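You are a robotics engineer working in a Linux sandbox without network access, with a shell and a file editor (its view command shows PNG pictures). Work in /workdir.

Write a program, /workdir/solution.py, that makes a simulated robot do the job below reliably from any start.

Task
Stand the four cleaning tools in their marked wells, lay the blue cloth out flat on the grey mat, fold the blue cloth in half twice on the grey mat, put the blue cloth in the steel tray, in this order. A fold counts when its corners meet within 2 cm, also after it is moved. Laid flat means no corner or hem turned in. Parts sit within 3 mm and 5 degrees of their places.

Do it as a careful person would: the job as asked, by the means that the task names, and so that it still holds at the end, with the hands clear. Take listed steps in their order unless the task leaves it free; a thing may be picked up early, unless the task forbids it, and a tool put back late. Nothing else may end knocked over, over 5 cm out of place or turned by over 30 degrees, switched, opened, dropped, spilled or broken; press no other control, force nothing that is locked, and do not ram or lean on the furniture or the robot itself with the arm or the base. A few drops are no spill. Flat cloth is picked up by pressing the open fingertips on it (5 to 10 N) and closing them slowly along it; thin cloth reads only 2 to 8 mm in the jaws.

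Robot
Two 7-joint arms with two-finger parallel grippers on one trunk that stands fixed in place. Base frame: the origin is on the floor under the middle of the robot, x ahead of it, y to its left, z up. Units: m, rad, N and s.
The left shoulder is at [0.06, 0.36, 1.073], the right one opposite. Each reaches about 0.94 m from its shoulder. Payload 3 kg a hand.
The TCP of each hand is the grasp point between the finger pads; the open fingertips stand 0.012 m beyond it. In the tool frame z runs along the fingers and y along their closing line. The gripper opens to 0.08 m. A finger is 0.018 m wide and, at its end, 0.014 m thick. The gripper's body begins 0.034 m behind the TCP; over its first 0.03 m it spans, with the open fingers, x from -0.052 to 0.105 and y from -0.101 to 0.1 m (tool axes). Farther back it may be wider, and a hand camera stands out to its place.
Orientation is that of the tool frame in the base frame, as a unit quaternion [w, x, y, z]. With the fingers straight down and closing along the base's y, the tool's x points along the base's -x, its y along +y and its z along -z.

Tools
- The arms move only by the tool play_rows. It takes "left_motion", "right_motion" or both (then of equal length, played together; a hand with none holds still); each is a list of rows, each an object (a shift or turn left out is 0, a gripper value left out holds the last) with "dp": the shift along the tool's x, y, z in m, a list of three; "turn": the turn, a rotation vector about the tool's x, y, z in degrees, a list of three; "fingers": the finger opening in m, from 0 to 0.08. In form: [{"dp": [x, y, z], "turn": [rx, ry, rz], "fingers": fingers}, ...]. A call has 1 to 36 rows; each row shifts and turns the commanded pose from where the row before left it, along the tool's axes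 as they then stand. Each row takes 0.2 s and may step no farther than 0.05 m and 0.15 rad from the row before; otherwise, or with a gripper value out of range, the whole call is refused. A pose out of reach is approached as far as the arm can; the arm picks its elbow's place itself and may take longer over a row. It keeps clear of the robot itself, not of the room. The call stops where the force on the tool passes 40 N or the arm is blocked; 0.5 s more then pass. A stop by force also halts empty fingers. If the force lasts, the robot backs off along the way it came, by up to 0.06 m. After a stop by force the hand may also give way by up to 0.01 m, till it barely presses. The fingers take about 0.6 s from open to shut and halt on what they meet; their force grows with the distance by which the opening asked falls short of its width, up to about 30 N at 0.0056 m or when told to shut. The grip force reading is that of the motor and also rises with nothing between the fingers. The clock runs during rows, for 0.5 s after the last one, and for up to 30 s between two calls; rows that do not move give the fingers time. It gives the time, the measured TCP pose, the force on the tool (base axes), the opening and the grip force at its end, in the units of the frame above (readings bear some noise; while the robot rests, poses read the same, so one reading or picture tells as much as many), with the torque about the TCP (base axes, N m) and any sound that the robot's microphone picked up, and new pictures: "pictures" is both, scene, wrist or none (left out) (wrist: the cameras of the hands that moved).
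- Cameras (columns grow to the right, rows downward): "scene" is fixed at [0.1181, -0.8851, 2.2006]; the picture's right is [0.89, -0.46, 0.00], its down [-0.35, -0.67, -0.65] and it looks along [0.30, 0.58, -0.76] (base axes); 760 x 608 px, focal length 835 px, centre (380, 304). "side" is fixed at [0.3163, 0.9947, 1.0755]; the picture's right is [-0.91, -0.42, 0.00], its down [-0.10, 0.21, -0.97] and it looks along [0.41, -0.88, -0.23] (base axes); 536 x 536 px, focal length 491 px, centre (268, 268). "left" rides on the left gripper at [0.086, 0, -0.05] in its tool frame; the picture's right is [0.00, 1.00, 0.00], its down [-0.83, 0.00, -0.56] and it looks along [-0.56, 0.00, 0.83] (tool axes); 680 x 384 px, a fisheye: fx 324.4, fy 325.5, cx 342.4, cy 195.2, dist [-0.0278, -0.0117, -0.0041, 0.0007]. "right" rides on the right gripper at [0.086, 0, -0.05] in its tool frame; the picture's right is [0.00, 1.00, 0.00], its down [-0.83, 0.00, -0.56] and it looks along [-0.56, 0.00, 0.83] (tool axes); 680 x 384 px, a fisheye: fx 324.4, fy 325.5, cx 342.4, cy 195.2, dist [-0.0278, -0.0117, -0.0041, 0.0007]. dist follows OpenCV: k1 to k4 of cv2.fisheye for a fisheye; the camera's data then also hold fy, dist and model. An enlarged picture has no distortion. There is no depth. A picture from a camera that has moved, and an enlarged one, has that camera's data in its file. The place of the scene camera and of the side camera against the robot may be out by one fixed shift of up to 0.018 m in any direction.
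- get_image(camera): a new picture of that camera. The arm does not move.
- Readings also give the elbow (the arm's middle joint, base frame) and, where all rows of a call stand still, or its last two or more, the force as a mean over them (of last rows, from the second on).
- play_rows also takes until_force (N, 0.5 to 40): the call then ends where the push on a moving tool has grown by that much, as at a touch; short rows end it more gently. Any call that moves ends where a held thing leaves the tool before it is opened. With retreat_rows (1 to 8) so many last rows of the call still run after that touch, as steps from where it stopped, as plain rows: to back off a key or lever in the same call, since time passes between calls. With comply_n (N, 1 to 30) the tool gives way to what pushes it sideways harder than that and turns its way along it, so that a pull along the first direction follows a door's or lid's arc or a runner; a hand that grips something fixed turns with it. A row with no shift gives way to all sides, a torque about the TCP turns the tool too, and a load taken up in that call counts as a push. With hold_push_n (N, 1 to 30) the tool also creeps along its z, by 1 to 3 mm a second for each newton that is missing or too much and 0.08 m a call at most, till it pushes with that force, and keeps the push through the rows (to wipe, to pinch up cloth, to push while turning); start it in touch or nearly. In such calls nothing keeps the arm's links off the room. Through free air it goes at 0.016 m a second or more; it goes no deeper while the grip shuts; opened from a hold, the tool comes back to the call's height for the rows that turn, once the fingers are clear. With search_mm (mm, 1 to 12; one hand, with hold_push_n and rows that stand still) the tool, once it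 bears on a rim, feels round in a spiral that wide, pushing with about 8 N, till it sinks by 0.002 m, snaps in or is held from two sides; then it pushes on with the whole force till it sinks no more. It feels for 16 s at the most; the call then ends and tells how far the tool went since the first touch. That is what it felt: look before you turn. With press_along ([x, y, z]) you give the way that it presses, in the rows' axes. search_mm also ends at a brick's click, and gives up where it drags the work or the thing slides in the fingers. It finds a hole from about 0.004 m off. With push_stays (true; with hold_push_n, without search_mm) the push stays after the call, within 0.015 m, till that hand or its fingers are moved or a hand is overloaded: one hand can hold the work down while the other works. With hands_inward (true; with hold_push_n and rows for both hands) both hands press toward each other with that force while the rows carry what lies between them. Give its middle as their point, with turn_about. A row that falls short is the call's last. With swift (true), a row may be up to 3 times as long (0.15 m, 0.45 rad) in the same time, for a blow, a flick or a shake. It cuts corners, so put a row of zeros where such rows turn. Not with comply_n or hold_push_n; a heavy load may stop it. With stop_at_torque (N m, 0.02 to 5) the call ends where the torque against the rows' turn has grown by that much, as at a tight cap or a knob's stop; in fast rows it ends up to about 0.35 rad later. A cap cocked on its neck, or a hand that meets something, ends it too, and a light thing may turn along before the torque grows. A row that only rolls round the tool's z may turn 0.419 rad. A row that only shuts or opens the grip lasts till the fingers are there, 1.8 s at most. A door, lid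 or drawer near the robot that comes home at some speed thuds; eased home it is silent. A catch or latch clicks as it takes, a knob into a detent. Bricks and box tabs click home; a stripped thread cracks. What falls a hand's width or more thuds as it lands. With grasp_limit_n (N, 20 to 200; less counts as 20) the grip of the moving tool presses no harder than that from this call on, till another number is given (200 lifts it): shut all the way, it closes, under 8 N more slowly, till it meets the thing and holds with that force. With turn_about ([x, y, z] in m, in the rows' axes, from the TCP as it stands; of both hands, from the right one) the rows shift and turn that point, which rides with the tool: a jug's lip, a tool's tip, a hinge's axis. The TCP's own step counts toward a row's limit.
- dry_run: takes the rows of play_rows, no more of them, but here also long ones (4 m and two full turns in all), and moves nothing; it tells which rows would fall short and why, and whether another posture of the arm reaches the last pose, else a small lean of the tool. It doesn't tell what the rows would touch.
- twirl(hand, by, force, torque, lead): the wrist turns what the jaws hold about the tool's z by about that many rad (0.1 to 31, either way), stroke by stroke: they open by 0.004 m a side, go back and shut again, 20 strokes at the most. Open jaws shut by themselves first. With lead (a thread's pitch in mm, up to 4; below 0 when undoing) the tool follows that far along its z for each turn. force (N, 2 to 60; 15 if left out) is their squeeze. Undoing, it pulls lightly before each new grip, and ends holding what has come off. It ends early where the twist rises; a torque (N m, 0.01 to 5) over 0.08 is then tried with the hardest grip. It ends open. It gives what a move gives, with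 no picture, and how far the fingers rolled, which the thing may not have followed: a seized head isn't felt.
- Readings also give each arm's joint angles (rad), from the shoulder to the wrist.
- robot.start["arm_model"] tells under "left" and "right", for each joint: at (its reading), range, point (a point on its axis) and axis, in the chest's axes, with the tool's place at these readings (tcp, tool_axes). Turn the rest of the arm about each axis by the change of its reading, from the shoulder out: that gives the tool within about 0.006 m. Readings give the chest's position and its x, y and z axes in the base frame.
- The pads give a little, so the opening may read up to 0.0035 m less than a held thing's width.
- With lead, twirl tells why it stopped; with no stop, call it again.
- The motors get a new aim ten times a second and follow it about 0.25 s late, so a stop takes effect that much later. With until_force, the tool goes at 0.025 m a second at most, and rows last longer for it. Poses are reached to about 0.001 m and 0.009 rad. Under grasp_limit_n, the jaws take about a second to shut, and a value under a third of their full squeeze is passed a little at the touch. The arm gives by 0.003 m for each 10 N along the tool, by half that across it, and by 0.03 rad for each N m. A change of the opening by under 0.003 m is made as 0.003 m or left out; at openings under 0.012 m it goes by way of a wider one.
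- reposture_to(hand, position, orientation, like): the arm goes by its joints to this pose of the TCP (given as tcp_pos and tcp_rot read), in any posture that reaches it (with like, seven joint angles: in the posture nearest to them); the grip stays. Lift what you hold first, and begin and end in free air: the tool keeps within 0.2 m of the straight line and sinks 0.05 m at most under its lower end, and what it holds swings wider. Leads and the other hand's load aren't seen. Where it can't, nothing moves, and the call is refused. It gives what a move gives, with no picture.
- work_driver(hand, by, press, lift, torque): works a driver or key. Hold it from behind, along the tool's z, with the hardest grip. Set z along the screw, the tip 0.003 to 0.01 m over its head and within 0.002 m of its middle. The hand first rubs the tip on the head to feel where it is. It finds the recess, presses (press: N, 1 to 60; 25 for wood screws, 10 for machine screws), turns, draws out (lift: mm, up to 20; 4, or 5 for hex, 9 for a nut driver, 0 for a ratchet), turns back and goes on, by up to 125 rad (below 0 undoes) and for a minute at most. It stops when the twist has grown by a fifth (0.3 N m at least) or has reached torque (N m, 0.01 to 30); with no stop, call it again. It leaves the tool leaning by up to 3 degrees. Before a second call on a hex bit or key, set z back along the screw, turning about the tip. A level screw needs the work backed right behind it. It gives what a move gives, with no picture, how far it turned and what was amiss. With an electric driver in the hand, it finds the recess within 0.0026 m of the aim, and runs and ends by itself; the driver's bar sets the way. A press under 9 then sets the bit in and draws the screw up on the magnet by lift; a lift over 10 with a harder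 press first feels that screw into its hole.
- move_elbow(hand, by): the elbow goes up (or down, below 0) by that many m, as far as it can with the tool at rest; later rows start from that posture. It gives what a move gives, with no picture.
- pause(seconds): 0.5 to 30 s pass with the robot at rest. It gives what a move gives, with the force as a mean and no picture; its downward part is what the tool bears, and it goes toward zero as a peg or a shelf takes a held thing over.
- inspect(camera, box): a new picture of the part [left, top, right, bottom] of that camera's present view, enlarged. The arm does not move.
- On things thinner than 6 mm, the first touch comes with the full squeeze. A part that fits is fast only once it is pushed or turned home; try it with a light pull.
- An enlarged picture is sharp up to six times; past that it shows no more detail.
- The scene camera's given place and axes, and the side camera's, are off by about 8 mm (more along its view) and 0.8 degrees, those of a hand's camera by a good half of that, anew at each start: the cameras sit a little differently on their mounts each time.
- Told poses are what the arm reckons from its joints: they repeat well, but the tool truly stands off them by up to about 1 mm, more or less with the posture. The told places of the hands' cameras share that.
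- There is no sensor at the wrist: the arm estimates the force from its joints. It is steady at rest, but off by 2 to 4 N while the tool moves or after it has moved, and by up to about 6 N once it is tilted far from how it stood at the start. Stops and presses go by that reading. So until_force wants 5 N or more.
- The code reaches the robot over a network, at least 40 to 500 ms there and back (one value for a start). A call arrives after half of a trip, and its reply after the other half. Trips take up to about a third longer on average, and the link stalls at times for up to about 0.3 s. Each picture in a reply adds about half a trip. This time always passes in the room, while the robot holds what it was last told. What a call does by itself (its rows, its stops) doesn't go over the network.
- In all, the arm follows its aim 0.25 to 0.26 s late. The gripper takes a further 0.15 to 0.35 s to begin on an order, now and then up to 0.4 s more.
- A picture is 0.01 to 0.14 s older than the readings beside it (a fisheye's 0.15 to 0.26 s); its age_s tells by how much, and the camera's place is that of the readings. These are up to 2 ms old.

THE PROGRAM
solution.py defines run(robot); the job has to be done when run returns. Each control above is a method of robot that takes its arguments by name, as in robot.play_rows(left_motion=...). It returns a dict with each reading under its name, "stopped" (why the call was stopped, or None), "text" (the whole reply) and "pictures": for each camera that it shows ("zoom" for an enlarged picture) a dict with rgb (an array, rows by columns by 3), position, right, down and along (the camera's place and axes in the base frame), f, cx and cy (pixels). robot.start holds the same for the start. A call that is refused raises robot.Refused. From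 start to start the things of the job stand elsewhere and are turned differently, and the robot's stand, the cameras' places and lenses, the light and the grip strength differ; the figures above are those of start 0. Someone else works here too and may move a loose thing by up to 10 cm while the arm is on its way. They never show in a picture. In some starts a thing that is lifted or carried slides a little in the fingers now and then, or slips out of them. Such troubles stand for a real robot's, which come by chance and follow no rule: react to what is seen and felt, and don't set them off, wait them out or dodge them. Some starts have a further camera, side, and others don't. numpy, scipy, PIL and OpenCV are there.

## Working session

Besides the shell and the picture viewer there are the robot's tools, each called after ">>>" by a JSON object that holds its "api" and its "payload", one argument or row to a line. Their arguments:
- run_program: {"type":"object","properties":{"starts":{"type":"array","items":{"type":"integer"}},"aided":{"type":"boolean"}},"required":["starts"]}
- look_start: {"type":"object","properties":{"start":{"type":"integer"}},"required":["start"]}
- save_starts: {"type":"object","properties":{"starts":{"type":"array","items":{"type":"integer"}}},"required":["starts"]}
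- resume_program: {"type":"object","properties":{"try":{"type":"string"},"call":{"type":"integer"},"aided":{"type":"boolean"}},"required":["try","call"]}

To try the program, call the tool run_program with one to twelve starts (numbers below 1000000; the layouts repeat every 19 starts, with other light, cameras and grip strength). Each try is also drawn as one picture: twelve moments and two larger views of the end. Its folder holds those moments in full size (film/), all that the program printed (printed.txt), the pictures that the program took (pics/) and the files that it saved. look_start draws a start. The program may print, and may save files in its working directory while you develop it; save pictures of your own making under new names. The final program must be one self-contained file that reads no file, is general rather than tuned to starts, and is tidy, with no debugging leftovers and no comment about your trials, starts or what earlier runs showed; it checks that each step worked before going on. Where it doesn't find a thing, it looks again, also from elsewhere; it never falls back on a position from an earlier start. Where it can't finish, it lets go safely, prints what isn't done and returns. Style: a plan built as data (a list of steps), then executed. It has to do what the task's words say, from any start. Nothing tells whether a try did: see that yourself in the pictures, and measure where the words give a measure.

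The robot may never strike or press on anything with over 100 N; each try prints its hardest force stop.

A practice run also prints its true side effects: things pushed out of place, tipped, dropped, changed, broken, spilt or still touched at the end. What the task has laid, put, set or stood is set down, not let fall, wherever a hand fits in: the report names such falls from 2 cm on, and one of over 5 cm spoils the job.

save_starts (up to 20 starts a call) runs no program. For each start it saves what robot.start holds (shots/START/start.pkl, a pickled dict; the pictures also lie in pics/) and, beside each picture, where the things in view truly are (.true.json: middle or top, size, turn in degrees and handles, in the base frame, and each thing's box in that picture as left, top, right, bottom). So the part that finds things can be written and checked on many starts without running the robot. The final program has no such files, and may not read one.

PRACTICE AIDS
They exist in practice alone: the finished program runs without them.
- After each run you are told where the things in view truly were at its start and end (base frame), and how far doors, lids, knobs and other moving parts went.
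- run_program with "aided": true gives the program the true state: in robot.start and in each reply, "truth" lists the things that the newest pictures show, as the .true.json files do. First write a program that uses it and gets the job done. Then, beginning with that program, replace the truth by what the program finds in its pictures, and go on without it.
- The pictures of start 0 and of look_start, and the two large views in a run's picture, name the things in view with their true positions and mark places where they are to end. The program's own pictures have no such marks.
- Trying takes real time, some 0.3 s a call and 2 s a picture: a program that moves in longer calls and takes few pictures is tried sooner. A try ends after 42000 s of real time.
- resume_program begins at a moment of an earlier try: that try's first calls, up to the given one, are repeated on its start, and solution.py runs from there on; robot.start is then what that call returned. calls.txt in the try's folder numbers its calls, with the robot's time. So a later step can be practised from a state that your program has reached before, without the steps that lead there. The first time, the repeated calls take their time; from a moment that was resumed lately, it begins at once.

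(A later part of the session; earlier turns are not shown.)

>>> {"api": "run_program", "payload": {
  "starts": [0,1,2,3,4,5,6,7,8,9,10,12],
  "aided": true
}}

```text
start 0: the program ran to its end; ended at 170 s after 89 calls; force stops 0; side effects: none; picture: runs/032_start0/film.png
truly, at the start (base frame, m): dust blower middle [0.562, 0.526, 0.797], turned 94.0 degrees; dropper bottle middle [0.863, 0.533, 0.785], turned 16.0 degrees; swab tube middle [0.635, 0.5, 0.789], turned -106.0 degrees; lens brush middle [0.76, 0.489, 0.791], turned -67.0 degrees; blue cloth middle [0.635, -0.203, 0.746], its own corners [[0.568, -0.313, 0.741], [0.723, -0.351, 0.741], [0.626, -0.121, 0.749], [0.561, -0.05, 0.741]], 51% lying open; grey mat top [0.718, 0.165, 0.742], turned -90.0 degrees; steel tray top [0.863, -0.16, 0.744], turned -90.0 degrees
truly, at the end (base frame, m): dust blower middle [0.825, 0.395, 0.803], turned 95.0 degrees; dropper bottle middle [0.752, 0.395, 0.791], turned 151.0 degrees; swab tube middle [0.683, 0.395, 0.795], turned -106.0 degrees; lens brush middle [0.622, 0.394, 0.798], turned 23.0 degrees; blue cloth middle [0.635, -0.203, 0.746], its own corners [[0.568, -0.313, 0.741], [0.723, -0.351, 0.741], [0.626, -0.121, 0.749], [0.561, -0.05, 0.741]], 51% lying open; grey mat top [0.718, 0.165, 0.742], turned -90.0 degrees; steel tray top [0.863, -0.16, 0.744], turned -90.0 degrees; leaflet middle [1.055, 0.297, 0.873], turned -89.0 degrees; thumb nut middle [0.788, 0.698, 0.746], turned 90.0 degrees; thumb nut middle [0.718, 0.698, 0.746], turned 90.0 degrees; thumb nut middle [0.858, 0.698, 0.746], turned 90.0 degrees; glass trap chamber middle [0.933, 0.698, 0.775], turned -90.0 degrees; cooling plate middle [0.743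, 0.797, 0.745], turned -90.0 degrees; magnet coil middle [0.893, 0.798, 0.749], turned -90.0 degrees
OK

start 1: the program ran to its end; ended at 163 s after 89 calls; force stops 0; side effects: none; picture: runs/032_start1/film.png
truly, at the start (base frame, m): dust blower middle [0.792, 0.562, 0.797], turned 124.0 degrees; dropper bottle middle [0.695, 0.59, 0.785], turned -121.0 degrees; swab tube middle [0.73, 0.542, 0.789], turned -91.0 degrees; lens brush middle [0.694, 0.522, 0.791], turned -84.0 degrees; blue cloth middle [0.565, -0.153, 0.746], its own corners [[0.492, -0.26, 0.741], [0.644, -0.306, 0.741], [0.561, -0.072, 0.749], [0.501, 0.004, 0.741]], 51% lying open; grey mat top [0.668, 0.215, 0.742], turned -90.0 degrees; steel tray top [0.813, -0.11, 0.744], turned -90.0 degrees; steel tray middle [0.813, -0.11, 0.752], turned -90.0 degrees
truly, at the end (base frame, m): dust blower middle [0.775, 0.444, 0.803], turned 124.0 degrees; dropper bottle middle [0.702, 0.445, 0.791], turned -120.0 degrees; swab tube middle [0.634, 0.446, 0.795], turned -77.0 degrees; lens brush middle [0.572, 0.445, 0.798], turned 6.0 degrees; blue cloth middle [0.565, -0.153, 0.746], its own corners [[0.492, -0.26, 0.741], [0.644, -0.306, 0.741], [0.561, -0.072, 0.749], [0.501, 0.004, 0.741]], 51% lying open; grey mat top [0.668, 0.215, 0.742], turned -90.0 degrees; steel tray top [0.813, -0.11, 0.744], turned -90.0 degrees; thumb nut middle [0.668, 0.748, 0.746], turned 90.0 degrees; thumb nut middle [0.738, 0.748, 0.746], turned 90.0 degrees; thumb nut middle [0.808, 0.748, 0.746], turned 90.0 degrees; leaflet middle [0.982, 0.278, 0.873], turned -82.0 degrees; cooling plate middle [0.693, 0.847, 0.745], turned -90.0 degrees; glass trap chamber middle [0.883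, 0.748, 0.775], turned -90.0 degrees
OK

start 2: the program ran to its end; ended at 170 s after 89 calls; force stops 0; side effects: none; picture: runs/032_start2/film.png
truly, at the start (base frame, m): dust blower middle [0.591, 0.404, 0.797], turned 59.0 degrees; dropper bottle middle [0.826, 0.402, 0.785], turned -64.0 degrees; swab tube middle [0.75, 0.365, 0.789], turned -91.0 degrees; lens brush middle [0.688, 0.413, 0.791], turned -91.0 degrees; blue cloth middle [0.591, -0.299, 0.746], its own corners [[0.503, -0.394, 0.741], [0.647, -0.462, 0.741], [0.598, -0.218, 0.75], [0.55, -0.134, 0.741]], 50% lying open; grey mat top [0.718, 0.065, 0.742], turned -90.0 degrees; steel tray top [0.863, -0.26, 0.744], turned -90.0 degrees
truly, at the end (base frame, m): dust blower middle [0.826, 0.296, 0.803], turned 60.0 degrees; dropper bottle middle [0.752, 0.295, 0.791], turned -33.0 degrees; swab tube middle [0.683, 0.295, 0.795], turned -76.0 degrees; lens brush middle [0.622, 0.295, 0.798], turned -31.0 degrees; blue cloth middle [0.591, -0.299, 0.746], its own corners [[0.503, -0.394, 0.741], [0.647, -0.462, 0.741], [0.598, -0.218, 0.75], [0.55, -0.134, 0.741]], 50% lying open; grey mat top [0.718, 0.065, 0.742], turned -90.0 degrees; steel tray top [0.863, -0.26, 0.744], turned -90.0 degrees; thumb nut middle [0.718, 0.598, 0.746], turned 90.0 degrees; thumb nut middle [0.788, 0.598, 0.746], turned 90.0 degrees; leaflet middle [1.011, 0.232, 0.873], turned -88.0 degrees; thumb nut middle [0.858, 0.598, 0.746], turned 90.0 degrees; cooling plate middle [0.743, 0.698, 0.745], turned -90.0 degrees; glass trap chamber middle [0.933, 0.598, 0.775], turned -90.0 degrees
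OK

start 3: the program ran to its end; ended at 158 s after 89 calls; force stops 0; side effects: none; picture: runs/032_start3/film.png
truly, at the start (base frame, m): dust blower middle [0.575, 0.518, 0.797], turned 129.0 degrees; dropper bottle middle [0.842, 0.517, 0.785], turned 152.0 degrees; swab tube middle [0.763, 0.512, 0.789], turned -84.0 degrees; lens brush middle [0.635, 0.493, 0.791], turned -96.0 degrees; blue cloth middle [0.601, -0.191, 0.746], its own corners [[0.514, -0.286, 0.741], [0.659, -0.353, 0.741], [0.609, -0.109, 0.749], [0.559, -0.026, 0.741]], 51% lying open; grey mat top [0.718, 0.165, 0.742], turned -90.0 degrees; steel tray top [0.863, -0.16, 0.744], turned -90.0 degrees; steel tray middle [0.863, -0.16, 0.752], turned -90.0 degrees
truly, at the end (base frame, m): dust blower middle [0.825, 0.395, 0.803], turned 127.0 degrees; dropper bottle middle [0.752, 0.395, 0.791], turned -103.0 degrees; swab tube middle [0.683, 0.395, 0.795], turned -83.0 degrees; lens brush middle [0.622, 0.395, 0.798], turned -67.0 degrees; blue cloth middle [0.601, -0.191, 0.746], its own corners [[0.514, -0.286, 0.741], [0.659, -0.353, 0.741], [0.609, -0.109, 0.749], [0.559, -0.026, 0.741]], 51% lying open; grey mat top [0.718, 0.165, 0.742], turned -90.0 degrees; steel tray top [0.863, -0.16, 0.744], turned -90.0 degrees; thumb nut middle [0.718, 0.698, 0.746], turned 90.0 degrees; thumb nut middle [0.788, 0.698, 0.746], turned 90.0 degrees; thumb nut middle [0.858, 0.698, 0.746], turned 90.0 degrees; leaflet middle [1.028, 0.242, 0.873], turned -82.0 degrees; cooling plate middle [0.743, 0.797, 0.745], turned -90.0 degrees; glass trap chamber middle [0.933, 0.698, 0.775], turned -90.0 degrees
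OK

start 4: the program ran to its end; ended at 152 s after 89 calls; force stops 0; side effects: none; picture: runs/032_start4/film.png
truly, at the start (base frame, m): dust blower middle [0.569, 0.405, 0.797], turned 84.0 degrees; dropper bottle middle [0.563, 0.329, 0.785], turned 33.0 degrees; swab tube middle [0.782, 0.365, 0.789], turned -86.0 degrees; lens brush middle [0.655, 0.413, 0.791], turned -71.0 degrees; blue cloth middle [0.621, -0.301, 0.746], its own corners [[0.561, -0.415, 0.741], [0.718, -0.443, 0.741], [0.607, -0.22, 0.749], [0.539, -0.152, 0.741]], 51% lying open; grey mat top [0.718, 0.065, 0.742], turned -90.0 degrees; steel tray top [0.863, -0.26, 0.744], turned -90.0 degrees; thumb nut middle [0.718, 0.598, 0.746], turned 90.0 degrees; thumb nut middle [0.788, 0.598, 0.746], turned 90.0 degrees
truly, at the end (base frame, m): dust blower middle [0.826, 0.295, 0.803], turned 83.0 degrees; dropper bottle middle [0.752, 0.294, 0.791], turned 33.0 degrees; swab tube middle [0.684, 0.296, 0.795], turned -86.0 degrees; lens brush middle [0.622, 0.295, 0.798], turned -41.0 degrees; blue cloth middle [0.621, -0.301, 0.746], its own corners [[0.561, -0.415, 0.741], [0.718, -0.443, 0.741], [0.607, -0.22, 0.749], [0.539, -0.152, 0.741]], 51% lying open; grey mat top [0.718, 0.065, 0.742], turned -90.0 degrees; steel tray top [0.863, -0.26, 0.744], turned -90.0 degrees; thumb nut middle [0.718, 0.598, 0.746], turned 90.0 degrees; thumb nut middle [0.788, 0.598, 0.746], turned 90.0 degrees; thumb nut middle [0.858, 0.598, 0.746], turned 90.0 degrees; leaflet middle [1.024, 0.209, 0.873], turned -90.0 degrees; cooling plate middle [0.743, 0.697, 0.745], turned -90.0 degrees; glass trap chamber middle [0.933, 0.598, 0.775], turned -90.0 degrees
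OK

start 5: the program ran to its end; ended at 160 s after 89 calls; force stops 0; side effects: none; picture: runs/032_start5/film.png
truly, at the start (base frame, m): dust blower middle [0.397, 0.436, 0.797], turned -87.0 degrees; dropper bottle middle [0.774, 0.473, 0.785], turned 68.0 degrees; swab tube middle [0.562, 0.49, 0.789], turned -58.0 degrees; lens brush middle [0.464, 0.42, 0.791], turned -97.0 degrees; blue cloth middle [0.434, -0.216, 0.746], its own corners [[0.363, -0.328, 0.741], [0.521, -0.365, 0.741], [0.426, -0.135, 0.749], [0.362, -0.062, 0.741]], 51% lying open; grey mat top [0.568, 0.115, 0.742], turned -90.0 degrees; steel tray top [0.713, -0.21, 0.744], turned -90.0 degrees; steel tray middle [0.713, -0.21, 0.752], turned -90.0 degrees
truly, at the end (base frame, m): dust blower middle [0.676, 0.345, 0.803], turned -87.0 degrees; dropper bottle middle [0.601, 0.345, 0.791], turned 68.0 degrees; swab tube middle [0.533, 0.345, 0.795], turned -58.0 degrees; lens brush middle [0.471, 0.345, 0.798], turned -82.0 degrees; blue cloth middle [0.434, -0.216, 0.746], its own corners [[0.363, -0.328, 0.741], [0.521, -0.365, 0.741], [0.426, -0.135, 0.749], [0.362, -0.062, 0.741]], 51% lying open; grey mat top [0.568, 0.115, 0.742], turned -90.0 degrees; steel tray top [0.713, -0.21, 0.744], turned -90.0 degrees; thumb nut middle [0.568, 0.648, 0.746], turned 90.0 degrees; thumb nut middle [0.638, 0.648, 0.746], turned 90.0 degrees; thumb nut middle [0.708, 0.648, 0.746], turned 90.0 degrees; cooling plate middle [0.593, 0.747, 0.745], turned -90.0 degrees; glass trap chamber middle [0.783, 0.648, 0.775], turned -90.0 degrees
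OK

start 6: the program ran to its end; ended at 183 s after 89 calls; force stops 0; side effects: none; picture: runs/032_start6/film.png
truly, at the start (base frame, m): dust blower middle [0.578, 0.46, 0.797], turned 70.0 degrees; dropper bottle middle [0.649, 0.495, 0.785], turned -121.0 degrees; swab tube middle [0.854, 0.47, 0.789], turned -86.0 degrees; lens brush middle [0.752, 0.453, 0.791], turned -117.0 degrees; blue cloth middle [0.628, -0.226, 0.746], its own corners [[0.56, -0.337, 0.741], [0.715, -0.374, 0.741], [0.619, -0.145, 0.749], [0.555, -0.073, 0.741]], 52% lying open; grey mat top [0.768, 0.115, 0.742], turned -90.0 degrees; steel tray top [0.913, -0.21, 0.744], turned -90.0 degrees; steel tray middle [0.913, -0.21, 0.752], turned -90.0 degrees
truly, at the end (base frame, m): dust blower middle [0.876, 0.344, 0.803], turned 70.0 degrees; dropper bottle middle [0.802, 0.345, 0.791], turned -61.0 degrees; swab tube middle [0.733, 0.345, 0.795], turned -41.0 degrees; lens brush middle [0.671, 0.345, 0.798], turned -57.0 degrees; blue cloth middle [0.628, -0.226, 0.746], its own corners [[0.56, -0.337, 0.741], [0.715, -0.374, 0.741], [0.619, -0.145, 0.749], [0.555, -0.073, 0.741]], 52% lying open; grey mat top [0.768, 0.115, 0.742], turned -90.0 degrees; steel tray top [0.913, -0.21, 0.744], turned -90.0 degrees; leaflet middle [1.075, 0.167, 0.873], turned -90.0 degrees; thumb nut middle [0.908, 0.648, 0.746], turned 90.0 degrees; thumb nut middle [0.838, 0.648, 0.746], turned 90.0 degrees; glass trap chamber middle [0.983, 0.648, 0.775], turned -90.0 degrees; thumb nut middle [0.768, 0.648, 0.746], turned 90.0 degrees; magnet coil middle [0.943, 0.748, 0.749], turned -90.0 degrees; cooling plate middle [0.793, 0.747, 0.745], turned -90.0 degrees
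OK

start 7: the program ran to its end; ended at 371 s after 185 calls; force stops 2, the hardest at 45 N; side effects: none; picture: runs/032_start7/film.png
truly, at the start (base frame, m): dust blower middle [0.524, 0.376, 0.797], turned -86.0 degrees; dropper bottle middle [0.614, 0.437, 0.785], turned 36.0 degrees; swab tube middle [0.744, 0.397, 0.789], turned -72.0 degrees; lens brush middle [0.681, 0.405, 0.791], turned -58.0 degrees; blue cloth middle [0.537, -0.288, 0.746], its own corners [[0.483, -0.405, 0.741], [0.641, -0.425, 0.741], [0.52, -0.208, 0.749], [0.447, -0.144, 0.741]], 51% lying open; grey mat top [0.618, 0.065, 0.742], turned -90.0 degrees; steel tray top [0.763, -0.26, 0.744], turned -90.0 degrees; steel tray middle [0.763, -0.26, 0.752], turned -90.0 degrees
truly, at the end (base frame, m): dust blower middle [0.725, 0.295, 0.803], turned -85.0 degrees; dropper bottle middle [0.652, 0.295, 0.791], turned 127.0 degrees; swab tube middle [0.584, 0.295, 0.795], turned -68.0 degrees; lens brush middle [0.703, 0.05, 0.75], turned 57.0 degrees; blue cloth middle [0.537, -0.288, 0.746], its own corners [[0.483, -0.405, 0.741], [0.641, -0.425, 0.741], [0.52, -0.208, 0.749], [0.447, -0.144, 0.741]], 51% lying open; grey mat top [0.618, 0.065, 0.742], turned -90.0 degrees; steel tray top [0.763, -0.26, 0.744], turned -90.0 degrees; leaflet middle [0.941, 0.214, 0.873], turned -82.0 degrees; steel tray middle [0.763, -0.26, 0.752], turned -90.0 degrees
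TROUBLE stopped in row 13 (left hand): the held thing left the tool; the commanded pose is now the measured one
TROUBLE stopped in row 1 (left hand): the force on the tool passed its limit at 40 N (the readings are from after the stop); the commanded pose is now the measured one
TROUBLE the hand met something on its way down to the lens brush
TROUBLE the hand met something on its way down to the lens brush
TROUBLE the lens brush is not where it should be
EXC Refused('0.0801 is not a number from 0 to 0.08')

start 8: the program ran to its end; ended at 156 s after 89 calls; force stops 0; side effects: none; picture: runs/032_start8/film.png
truly, at the start (base frame, m): dust blower middle [0.487, 0.431, 0.797], turned 128.0 degrees; dropper bottle middle [0.734, 0.407, 0.785], turned 43.0 degrees; swab tube middle [0.601, 0.435, 0.789], turned -103.0 degrees; lens brush middle [0.631, 0.381, 0.791], turned -92.0 degrees; blue cloth middle [0.497, -0.282, 0.746], its own corners [[0.449, -0.404, 0.741], [0.609, -0.413, 0.741], [0.475, -0.204, 0.749], [0.398, -0.144, 0.741]], 51% lying open; grey mat top [0.618, 0.065, 0.742], turned -90.0 degrees; steel tray top [0.763, -0.26, 0.744], turned -90.0 degrees; thumb nut middle [0.618, 0.598, 0.746], turned 90.0 degrees; steel tray middle [0.763, -0.26, 0.752], turned -90.0 degrees; thumb nut middle [0.688, 0.598, 0.746], turned 90.0 degrees; thumb nut middle [0.758, 0.598, 0.746], turned 90.0 degrees
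truly, at the end (base frame, m): dust blower middle [0.726, 0.294, 0.803], turned 129.0 degrees; dropper bottle middle [0.651, 0.296, 0.791], turned 27.0 degrees; swab tube middle [0.584, 0.295, 0.795], turned -102.0 degrees; lens brush middle [0.522, 0.295, 0.798], turned 0.0 degrees; blue cloth middle [0.497, -0.282, 0.746], its own corners [[0.449, -0.404, 0.741], [0.609, -0.413, 0.741], [0.475, -0.204, 0.749], [0.398, -0.144, 0.741]], 51% lying open; grey mat top [0.618, 0.065, 0.742], turned -90.0 degrees; steel tray top [0.763, -0.26, 0.744], turned -90.0 degrees; leaflet middle [0.959, 0.195, 0.873], turned -91.0 degrees; thumb nut middle [0.758, 0.598, 0.746], turned 90.0 degrees; thumb nut middle [0.688, 0.598, 0.746], turned 90.0 degrees; glass trap chamber middle [0.833, 0.598, 0.775], turned -90.0 degrees; thumb nut middle [0.618, 0.598, 0.746], turned 90.0 degrees; magnet coil middle [0.792, 0.698, 0.749], turned -90.0 degrees; cooling plate middle [0.643, 0.698, 0.745], turned -90.0 degrees
OK

start 9: the program ran to its end; ended at 163 s after 89 calls; force stops 0; side effects: none; picture: runs/032_start9/film.png
truly, at the start (base frame, m): dust blower middle [0.561, 0.563, 0.797], turned -99.0 degrees; dropper bottle middle [0.784, 0.497, 0.785], turned -113.0 degrees; swab tube middle [0.84, 0.432, 0.789], turned -56.0 degrees; lens brush middle [0.601, 0.491, 0.791], turned -64.0 degrees; blue cloth middle [0.548, -0.184, 0.746], its own corners [[0.459, -0.277, 0.741], [0.601, -0.348, 0.741], [0.558, -0.103, 0.749], [0.511, -0.019, 0.741]], 51% lying open; grey mat top [0.668, 0.165, 0.742], turned -90.0 degrees; steel tray top [0.813, -0.16, 0.744], turned -90.0 degrees; steel tray middle [0.813, -0.16, 0.752], turned -90.0 degrees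; thumb nut middle [0.668, 0.698, 0.746], turned 90.0 degrees
truly, at the end (base frame, m): dust blower middle [0.775, 0.395, 0.803], turned -99.0 degrees; dropper bottle middle [0.701, 0.395, 0.791], turned -114.0 degrees; swab tube middle [0.634, 0.395, 0.795], turned -56.0 degrees; lens brush middle [0.572, 0.396, 0.798], turned -18.0 degrees; blue cloth middle [0.548, -0.184, 0.746], its own corners [[0.459, -0.277, 0.741], [0.601, -0.348, 0.741], [0.558, -0.103, 0.749], [0.511, -0.019, 0.741]], 51% lying open; grey mat top [0.668, 0.165, 0.742], turned -90.0 degrees; steel tray top [0.813, -0.16, 0.744], turned -90.0 degrees; thumb nut middle [0.668, 0.698, 0.746], turned 90.0 degrees; thumb nut middle [0.738, 0.698, 0.746], turned 90.0 degrees; thumb nut middle [0.808, 0.698, 0.746], turned 90.0 degrees; leaflet middle [1.007, 0.308, 0.873], turned -94.0 degrees; cooling plate middle [0.693, 0.797, 0.745], turned -90.0 degrees; glass trap chamber middle [0.883, 0.698, 0.775], turned -90.0 degrees
OK

start 10: the program ran to its end; ended at 157 s after 89 calls; force stops 0; side effects: none; picture: runs/032_start10/film.png
truly, at the start (base frame, m): dust blower middle [0.597, 0.4, 0.797], turned 75.0 degrees; dropper bottle middle [0.857, 0.387, 0.785], turned -101.0 degrees; swab tube middle [0.799, 0.416, 0.789], turned -81.0 degrees; lens brush middle [0.753, 0.367, 0.791], turned -70.0 degrees; blue cloth middle [0.597, -0.276, 0.746], its own corners [[0.547, -0.396, 0.741], [0.706, -0.41, 0.741], [0.577, -0.198, 0.75], [0.503, -0.135, 0.741]], 51% lying open; grey mat top [0.718, 0.065, 0.742], turned -90.0 degrees; steel tray top [0.863, -0.26, 0.744], turned -90.0 degrees; thumb nut middle [0.718, 0.598, 0.746], turned 90.0 degrees
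truly, at the end (base frame, m): dust blower middle [0.826, 0.296, 0.803], turned 74.0 degrees; dropper bottle middle [0.753, 0.295, 0.791], turned 49.0 degrees; swab tube middle [0.684, 0.295, 0.795], turned -65.0 degrees; lens brush middle [0.621, 0.295, 0.797], turned 20.0 degrees; blue cloth middle [0.597, -0.276, 0.746], its own corners [[0.547, -0.396, 0.741], [0.706, -0.41, 0.741], [0.577, -0.198, 0.75], [0.503, -0.135, 0.741]], 51% lying open; grey mat top [0.718, 0.065, 0.742], turned -90.0 degrees; steel tray top [0.863, -0.26, 0.744], turned -90.0 degrees; thumb nut middle [0.718, 0.598, 0.746], turned 90.0 degrees; thumb nut middle [0.788, 0.598, 0.746], turned 90.0 degrees; thumb nut middle [0.858, 0.598, 0.746], turned 90.0 degrees; leaflet middle [1.042, 0.178, 0.873], turned -85.0 degrees; cooling plate middle [0.743, 0.698, 0.745], turned -90.0 degrees; glass trap chamber middle [0.933, 0.598, 0.775], turned -90.0 degrees
OK

start 12: the program ran to its end; ended at 155 s after 89 calls; force stops 0; side effects: none; picture: runs/032_start12/film.png
truly, at the start (base frame, m): dust blower middle [0.453, 0.434, 0.797], turned -16.0 degrees; dropper bottle middle [0.854, 0.445, 0.785], turned -27.0 degrees; swab tube middle [0.583, 0.458, 0.789], turned -114.0 degrees; lens brush middle [0.531, 0.45, 0.791], turned -123.0 degrees; blue cloth middle [0.454, -0.252, 0.746], its own corners [[0.364, -0.344, 0.741], [0.505, -0.417, 0.741], [0.465, -0.172, 0.749], [0.418, -0.086, 0.741]], 51% lying open; grey mat top [0.568, 0.115, 0.742], turned -90.0 degrees; steel tray top [0.713, -0.21, 0.744], turned -90.0 degrees; steel tray middle [0.713, -0.21, 0.752], turned -90.0 degrees; thumb nut middle [0.568, 0.648, 0.746], turned 90.0 degrees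; thumb nut middle [0.638, 0.648, 0.746], turned 90.0 degrees
truly, at the end (base frame, m): dust blower middle [0.676, 0.344, 0.803], turned -16.0 degrees; dropper bottle middle [0.603, 0.345, 0.791], turned -13.0 degrees; swab tube middle [0.533, 0.344, 0.795], turned -115.0 degrees; lens brush middle [0.472, 0.346, 0.797], turned -63.0 degrees; blue cloth middle [0.454, -0.252, 0.746], its own corners [[0.364, -0.344, 0.741], [0.505, -0.417, 0.741], [0.465, -0.172, 0.749], [0.418, -0.086, 0.741]], 51% lying open; grey mat top [0.568, 0.115, 0.742], turned -90.0 degrees; steel tray top [0.713, -0.21, 0.744], turned -90.0 degrees; thumb nut middle [0.568, 0.648, 0.746], turned 90.0 degrees; thumb nut middle [0.638, 0.648, 0.746], turned 90.0 degrees; thumb nut middle [0.708, 0.648, 0.746], turned 90.0 degrees; leaflet middle [0.906, 0.178, 0.873], turned -85.0 degrees; glass trap chamber middle [0.783, 0.648, 0.775], turned -90.0 degrees; cooling plate middle [0.593, 0.747, 0.745], turned -90.0 degrees; magnet coil middle [0.743, 0.748, 0.749], turned -90.0 degrees
OK
```

```bash
cd /workdir; ls; ls dev dev/p runs | head -150; wc -l dev/p/*.py dev/x_*.py
```

```text
dev
pics
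runs
shots
solution.py
start0
dev:
base.py
base2.py
base3.py
base4.py
base5.py
base6.py
base7.py
base8.py
base9.py
build.sh
cam.py
crop.py
dr.py
dr2.py
f2.py
l.sh
lg.sh
m.py
m0.jpg
m1.jpg
m2.jpg
m3.jpg
mk.sh
mont.py
o.jpg
o2.jpg
off.py
p
sumr.py
t1.py
t2.py
t3.py
t4.py
t5.py
t6.py
tr.py
x_collect.py
x_log.py
x_prof.py
x_tools.py
zm.py

dev/p:
10_core.py
20_mat.py
30_tools.py
40_survey.py
50_rack.py

runs:
002_start0
003_start0
004_start0
004_start3
004_start5
005_start0
005_start1
005_start3
005_start4
005_start5
005_start7
006_start0
006_start1
006_start3
006_start4
006_start5
006_start6
006_start7
006_start9
007_start0
007_start1
007_start2
007_start3
007_start4
007_start5
007_start6
007_start7
007_start8
007_start9
008_start3
009_start0
009_start1
009_start3
009_start4
009_start5
009_start7
010_start0
010_start1
010_start10
010_start11
010_start2
010_start3
010_start4
010_start5
010_start6
010_start7
010_start8
010_start9
011_start0
011_start1
011_start3
011_start9
012_start0
012_start1
012_start10
012_start12
012_start2
012_start3
012_start4
012_start5
012_start6
012_start7
012_start8
012_start9
013_start0
013_start1
013_start10
013_start13
013_start16
013_start2
013_start3
013_start5
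013_start6
013_start7
013_start8
013_start9
014_start0
014_start1
014_start11
014_start12
014_start14
014_start15
014_start2
014_start3
014_start5
014_start7
014_start8
014_start9
015_start0
015_start11
015_start12
015_start14
015_start18
015_start2
015_start3
015_start4
015_start5
015_start7
015_start8
  289 dev/p/10_core.py
  108 dev/p/20_mat.py
  240 dev/p/30_tools.py
   42 dev/p/40_survey.py
  260 dev/p/50_rack.py
   19 dev/x_collect.py
   58 dev/x_log.py
   12 dev/x_prof.py
   24 dev/x_tools.py
 1052 total
```

```bash
cd /workdir; cat dev/p/10_core.py dev/p/20_mat.py
```

```text
"""Stands four cleaning tools in their wells, then lays out, folds and puts away a cloth.

Places are given as (x, y, height): x and y in the robot's base frame, the height above the
bench top. Lengths are in metres and angles in degrees. All is found with the hand cameras.
"""
import itertools
import re
from dataclasses import dataclass, field
from functools import cached_property
from operator import itemgetter

import cv2
import numpy as np
from scipy.ndimage import gaussian_filter1d
from scipy.optimize import least_squares
from scipy.spatial.transform import Rotation

X, Y, Z = np.eye(3)
HANDS = ("left", "right")
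SIDE = {"left": 1, "right": -1}

SHOULDER = {hand: np.array([0.06, 0.36 * SIDE[hand], 1.073]) for hand in HANDS}
WRIST_REACH = 0.708             # farthest distance of the wrist from the shoulder
FINGERTIP = 0.012               # the fingertips stand this far beyond the TCP
USUAL_BENCH_HEIGHT = 0.74       # where the search for the bench top begins
WIDE_OPEN = 0.08
CAMERA = np.array([0.086, 0, -0.05])      # the hand camera's place in the hand


class Trouble(Exception):
    """A step did not work out."""


# ---------------------------------------------------------------------------- geometry

def vec(*values):
    return np.array(values, float)


def unit(v):
    return v / np.linalg.norm(v, axis=-1, keepdims=True)


def level(p):
    """The point of the bench top under p."""
    return vec(p[0], p[1], 0)


def apart(p, q):
    """Distance as seen from above."""
    return float(np.hypot(p[0] - q[0], p[1] - q[1]))


def heading(angle):
    return vec(np.cos(np.radians(angle)), np.sin(np.radians(angle)), 0)


def bearing(v):
    return float(np.degrees(np.arctan2(v[1], v[0])))


def wrap(angle, period=360):
    return (angle + period / 2) % period - period / 2


def turned(rotation_vector):
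    return Rotation.from_rotvec(rotation_vector, degrees=True).as_matrix()


@dataclass(frozen=True)
class Pose:
    """A hand's pose. At yaw 0 the fingers close along y and the camera is on the near side;
    the tilt is a level rotation vector that swings the fingers away from straight down."""
    at: np.ndarray
    yaw: float
    tilt: np.ndarray = field(default_factory=lambda: np.zeros(3))

    @staticmethod
    def of(at, axes, near_yaw):
        swing = np.cross(-Z, axes[:, 2]) + 1e-12 * X
        tilt = unit(swing) * np.degrees(np.arctan2(np.linalg.norm(swing), -axes[2, 2]))
        return Pose(at, near_yaw + wrap(bearing(turned(-tilt) @ -axes[:, 0]) - near_yaw), tilt)

    @cached_property
    def axes(self):
        return turned(self.tilt) @ turned(self.yaw * Z) @ np.diag([-1.0, 1.0, -1.0])

    def to(self, at):
        return Pose(at, self.yaw, self.tilt)

    def moved(self, shift):
        return self.to(self.at + shift)

    def at_height(self, height):
        return self.to(level(self.at) + height * Z)

    def leant(self, angle, toward):
        """The same pose with the fingers swung by an angle toward a bearing."""
        return Pose(self.at, self.yaw, self.tilt + angle * np.cross(heading(toward), Z))

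    def blend(self, other, share):
        return Pose(self.at + share * (other.at - self.at),
                    self.yaw + share * (other.yaw - self.yaw),
                    self.tilt + share * (other.tilt - self.tilt))


# ---------------------------------------------------------------------------- cameras

class View:
    """A picture of a hand camera, with the correction of that camera's mount."""

    def __init__(self, arms, hand, picture):
        self.arms, self.hand, self.picture = arms, hand, picture
        self.tool_axes = arms.pose(hand).axes
        self.rgb = np.asarray(picture["rgb"], np.float32)

    def camera(self):
        """The camera's place, and its axes (right, down, along) as columns."""
        mount, told = self.arms.mount[self.hand], self.picture
        place = told["position"] + self.tool_axes @ mount[:3] - self.arms.bench_height * Z
        axes = np.column_stack([told["right"], told["down"], told["along"]])
        return place, turned(self.tool_axes @ mount[3:]) @ axes

    def _lens(self, angle):
        return angle * np.polyval([*self.picture["dist"][::-1], 1], angle ** 2)

    def pixels(self, points):
        place, axes = self.camera()
        x, y, z = np.moveaxis((points - place) @ axes, -1, 0)
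        radius = np.hypot(x, y) + 1e-12
        scale = self._lens(np.minimum(np.arctan2(radius, z), 1.3)) / radius
        told = self.picture
        return np.stack([told["cx"] + told["f"] * x * scale,
                         told["cy"] + told["fy"] * y * scale], -1)

    def rays(self, pixels):
        told = self.picture
        x, y = (pixels[..., 0] - told["cx"]) / told["f"], (pixels[..., 1] - told["cy"]) / told["fy"]
        radius = np.hypot(x, y) + 1e-12
        table = np.linspace(0, 1.3, 400)
        angle = np.interp(radius, self._lens(table), table)
        scale = np.sin(angle) / radius
        return np.stack([x * scale, y * scale, np.cos(angle)], -1) @ self.camera()[1].T

    def points(self, pixels, height):
        """Where the pixels' rays meet a level plane."""
        place, rays = self.camera()[0], self.rays(pixels)
        return place + rays * ((height - place[2]) / rays[..., 2])[..., None]

    def shows(self, points):
        """Which points lie inside the lens's circle and are not hidden by the hand."""
        u, v = np.moveaxis(self.pixels(points), -1, 0)
        u, rows = u - self.picture["cx"], self.rgb.shape[0]
        return ((np.hypot(u, v - self.picture["cy"]) < 325) & (v > 2)
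                & (v < np.where(abs(u) < 70, rows - 12, 268)))

    def colours(self, points):
        """White-balanced colours at an array of points."""
        pixels = self.pixels(points).reshape(-1, 2)
        table = np.resize(pixels, (len(pixels) // 1000 + 1, 1000, 2)).astype(np.float32)
        colours = cv2.remap(self.rgb, table, None, cv2.INTER_LINEAR).reshape(-1, 3)[:len(pixels)]
        return colours.reshape(points.shape) / self.arms.grey[self.hand]


class Grid:
    """A level raster of points round a centre; rows run along x and columns along y."""

    def __init__(self, centre, reach_x, reach_y, step):
        self.step = step
        half_x, half_y = round(reach_x / step), round(reach_y / step)
        self.origin = centre - step * vec(half_x, half_y, 0)
        rows, columns = np.mgrid[:2 * half_x + 1, :2 * half_y + 1]
        self.points = self.place(rows, columns)

    def place(self, row, column):
        return self.origin + self.step * (np.multiply.outer(row, X) + np.multiply.outer(column, Y))

    def best(self, score):
        return self.place(*np.unravel_index(np.argmax(score), score.shape))


# ---------------------------------------------------------------------------- arms

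class Arms:
    """Moves both hands and takes their pictures."""

    def __init__(self, robot):
        self.robot, self.reply = robot, robot.start
        self.bench_height = USUAL_BENCH_HEIGHT
        self.mount = {hand: np.zeros(6) for hand in HANDS}
        self.grey = {hand: np.full(3, 140.0, np.float32) for hand in HANDS}
        self.yaw = dict.fromkeys(HANDS, 0.0)

    def pose(self, hand):
        w, x, y, z = self.reply[hand + "_tcp_rot"]
        axes = Rotation.from_quat([x, y, z, w]).as_matrix()
        return Pose.of(self.reply[hand + "_tcp_pos"] - self.bench_height * Z, axes, self.yaw[hand])

    def opening(self, hand):
        return self.reply[hand + "_opening"]

    def push(self, hand):
        return self.reply[hand + "_force"][2]

    def reaches(self, hand, pose, limit=WRIST_REACH):
        fingers = pose.axes[:, 2]
        arm = pose.at + self.bench_height * Z - 0.207 * fingers - SHOULDER[hand]
        along = arm @ fingers
        return np.hypot(along, np.linalg.norm(arm - along * fingers) - 0.088) < limit

    @staticmethod
    def can_roll(hand, pose):
        """Whether the wrist's last joint allows this yaw, with some room to spare."""
        return -185 < SIDE[hand] * (pose.yaw - bearing(pose.at - SHOULDER[hand])) < 100

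    def in_reach(self, hand, pose):
        """The pose, leant outward no more than the arm needs."""
        outward = bearing(pose.at - SHOULDER[hand])
        for angle in range(0, 50, 2):
            if self.reaches(hand, pose.leant(angle, outward)):
                break
        return pose.leant(angle, outward)

    def play(self, rows, pictures="none", persist=False, **options):
        """Plays rows for one hand or both. With persist, a stop skips only its own row."""
        done, total = 0, len(next(iter(rows.values())))
        while done < total:
            part = {hand + "_motion": motion[done:done + 36] for hand, motion in rows.items()}
            last = done + 36 >= total
            self.reply = self.robot.play_rows(**part, pictures=pictures if last else "none", **options)
            for hand in rows:       # the yaw is counted on past half a turn, from the rows' middle
                self.yaw[hand] -= sum(row["turn"][2] for row in part[hand + "_motion"] if "turn" in row) / 2
                self.yaw[hand] = self.pose(hand).yaw
            stop = self.reply["stopped"]
            row = re.search(r"row (\d+)", stop or "")
            if stop and not persist:
                return stop
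            done += int(row.group(1)) if row else 36
        return None

    def rows(self, ways, counts, fingers=None):
        """Rows that lead each hand through its poses, with at least so many rows a leg."""
        now = {hand: self.pose(hand) for hand in ways}
        rows = {hand: [] for hand in ways}
        for leg, count in enumerate(counts):
            for hand, way in ways.items():
                start, goal = now[hand], way[leg]
                angle = np.hypot(goal.yaw - start.yaw, np.linalg.norm(goal.tilt - start.tilt))
                count = max(count, int(np.linalg.norm(goal.at - start.at) / 0.048) + 1, int(angle / 7.5) + 1)
            for hand, way in ways.items():
                poses = [now[hand].blend(way[leg], k / count) for k in range(count + 1)]
                for before, after in zip(poses, poses[1:]):
                    turn = Rotation.from_matrix(before.axes.T @ after.axes).as_rotvec(degrees=True)
                    row = {"dp": (before.axes.T @ (after.at - before.at)).tolist(), "turn": turn.tolist()}
                    rows[hand].append(row if fingers is None else {**row, "fingers": float(fingers)})
                now[hand] = way[leg]
        return rows

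    def follow(self, ways, counts, fingers=None, **options):
        """Leads the hands through free air; a stop on the way is trouble."""
        stop = self.play(self.rows(ways, counts, fingers), **options)
        if stop:
            raise Trouble(stop)

    def move(self, goals, step=0.04, fingers=None, **options):
        count = max(np.linalg.norm(goal.at - self.pose(hand).at) for hand, goal in goals.items()) / step
        self.follow({hand: [goal] for hand, goal in goals.items()}, [int(count) + 1], fingers, **options)

    def rise(self, hands, height, fingers=None):
        low = [hand for hand in hands if self.pose(hand).at[2] < height - 0.005]
        if low:
            self.move({hand: self.in_reach(hand, self.pose(hand).at_height(height)) for hand in low},
                      0.03, fingers)

    def set_fingers(self, hands, opening, **options):
        self.play({hand: [{"fingers": float(opening)}] for hand in hands}, persist=True, **options)

    def press(self, hands, force):
        for _ in range(4):
            self.play({hand: [{}] * 4 for hand in hands}, persist=True, hold_push_n=force)
            if min(self.push(hand) for hand in hands) > 0.75 * force:
                return

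    def look(self, hand, pose=None):
        """A picture from where the hand is, or from a pose, with the fingers out of the way."""
        if pose is not None:
            self.move({hand: self.in_reach(hand, pose)}, 0.048, WIDE_OPEN)
        self.play({hand: [{}]}, pictures="wrist")
        return View(self, hand, self.reply["pictures"][hand])
# ---------------------------------------------------------------------------- the mat

MAT_HALF = vec(0.18, 0.175, 0)
MAT_TOP = 0.002


def brightness(colours):
    return colours.mean(-1)


def trace(view, points, normals, reach, tone, blur=0.001):
    """Looks to both sides of each point for the steepest fall of a tone along its normal.
    Gives the places found and the height of the fall, which is 0 where nothing can be seen."""
    step = 0.00025
    offsets = np.arange(-reach - 2 * blur, reach + 2 * blur, step)
    across = points[:, None] + offsets[:, None] * normals[:, None]
    sideways = np.cross(normals, Z)[:, None]
    profile = np.mean([tone(view.colours(across + k * blur * sideways)) for k in (-1, 0, 1)], 0)
    fall = -gaussian_filter1d(profile, blur / step, axis=1, order=1, mode="nearest") * 2.5 * blur / step
    fall[:, abs(offsets) > reach] = 0
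    peak = np.maximum(fall - 0.7 * fall.max(1, keepdims=True), 0) + 1e-9 * (fall == fall.max(1, keepdims=True))
    peak[abs(offsets - offsets[fall.argmax(1), None]) > 3 * blur] = 0
    found = points + (peak @ offsets / np.maximum(peak.sum(1), 1e-12))[:, None] * normals
    return found, fall.max(1) * view.shows(across).all(1)


def outline(centre, half, count):
    """Points along the sides of a rectangle that lies square to the robot, with their normals."""
    shares = np.linspace(-0.92, 0.92, count)
    normals = np.repeat([X, Y, -X, -Y], count, 0)
    return centre + half * (normals + np.tile(shares, 4)[:, None] * np.cross(Z, normals)), normals


def mosaic(views, grid, tone):
    """The middle value of a tone over all views that show each point; nan where none does."""
    layers = [np.ma.array(tone(view.colours(grid.points)), mask=~view.shows(grid.points)) for view in views]
    return np.ma.median(np.ma.array(layers), 0).filled(np.nan)


def find_shape(views, grid, rim, normals, turns, gap):
    """The place and turn at which a light shape with this rim stands out best from the dark
    bench, or None."""
    light = np.log(mosaic(views, grid, brightness) + 0.02)
    border = int(abs(rim).max() * 1.5 / grid.step)
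    rows, columns = light.shape
    light = np.pad(light, border, constant_values=np.nan)

    def beside(offset):
        row, column = border + np.rint(offset[:2] / grid.step).astype(int)
        return light[row:row + rows, column:column + columns]

    def contrast(turn):
        steps = [beside(point - gap * normal) - beside(point + gap * normal)
                 for point, normal in zip(rim @ turned(-turn * Z), normals @ turned(-turn * Z))]
        return np.nan_to_num(np.tanh(np.array(steps) / 0.4), nan=0.2).mean(0)

    score, turn = max(((contrast(turn), turn) for turn in turns), key=lambda pair: pair[0].max())
    return (level(grid.best(score)), turn) if score.max() > 0.55 else None


def find_mat(views):
    grid = Grid(vec(0.66, 0.12, MAT_TOP), 0.5, 0.6, 0.004)
    found = find_shape(views, grid, *outline(np.zeros(3), MAT_HALF, 16), [0], 0.006)
    return found and found[0]


def find_leaflet(views, mat):
    """Points on the instruction card that leans behind the mat, from its lower left corner."""
    rim = np.r_[np.outer(np.linspace(0.008, 0.3, 18), -Y), np.outer(np.linspace(0.006, 0.02, 6), X)]
    normals = np.repeat([-X, Y], [18, 6], 0)
    found = find_shape(views, Grid(mat + vec(0.28, 0.2, 0), 0.11, 0.3, 0.003), rim, normals, range(-12, 13, 2), 0.005)
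    corner, turn = found or (mat + vec(0.2, 0.36, 0), 0)
    along, up = np.mgrid[0:0.43:0.01, 0:0.27:0.01].reshape(2, -1, 1)
    return corner + (along * -Y + up * vec(0.55, 0, 1)) @ turned(-turn * Z)


def calibrate(arms, hand, views, mat):
    """Fits the camera's mount and the bench's height to the mat's edges in several views,
    and balances the camera's colours on the mat. Gives the middle of the mat."""
    prior = vec(*[0.005] * 3, *[0.6] * 3, 0.05, 0.05, 0.02)
    start = vec(*np.zeros(6), mat[0], mat[1], arms.bench_height)

    def adopt(values):
        arms.mount[hand], arms.bench_height = values[:6], values[8]
        return vec(values[6], values[7], MAT_TOP)

    def misses(values, edges):
        centre = adopt(values)
        return np.concatenate([((view.points(pixels, MAT_TOP) - centre - MAT_HALF * normals) * normals).sum(1)
                               for view, pixels, normals in edges])

    values = start
    for reach in (0.013, 0.005, 0.003):
        rim, normals = outline(adopt(values), MAT_HALF, 30)
        edges = []
        for view in views:
            found, fall = trace(view, rim, normals, reach, brightness)
            good = (fall > 0.1) & (np.linalg.norm(rim - view.camera()[0], axis=1) < 0.55)
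            edges.append((view, view.pixels(found[good]), normals[good]))
        values = least_squares(lambda v: np.r_[misses(v, edges) / 0.0005, (v - start) / prior],
                               values, loss="soft_l1", x_scale=prior).x
    left_over = abs(misses(values, edges))
    if len(left_over) < 100 or np.median(left_over) > 0.001:
        raise Trouble(f"the mat's edges do not fit in the {hand} camera")
    face = Grid(adopt(values), 0.15, 0.15, 0.01).points
    arms.grey[hand] = arms.grey[hand] * np.median(
        np.concatenate([view.colours(face)[view.shows(face)] for view in views]), 0)
    return level(values[6:8])
```

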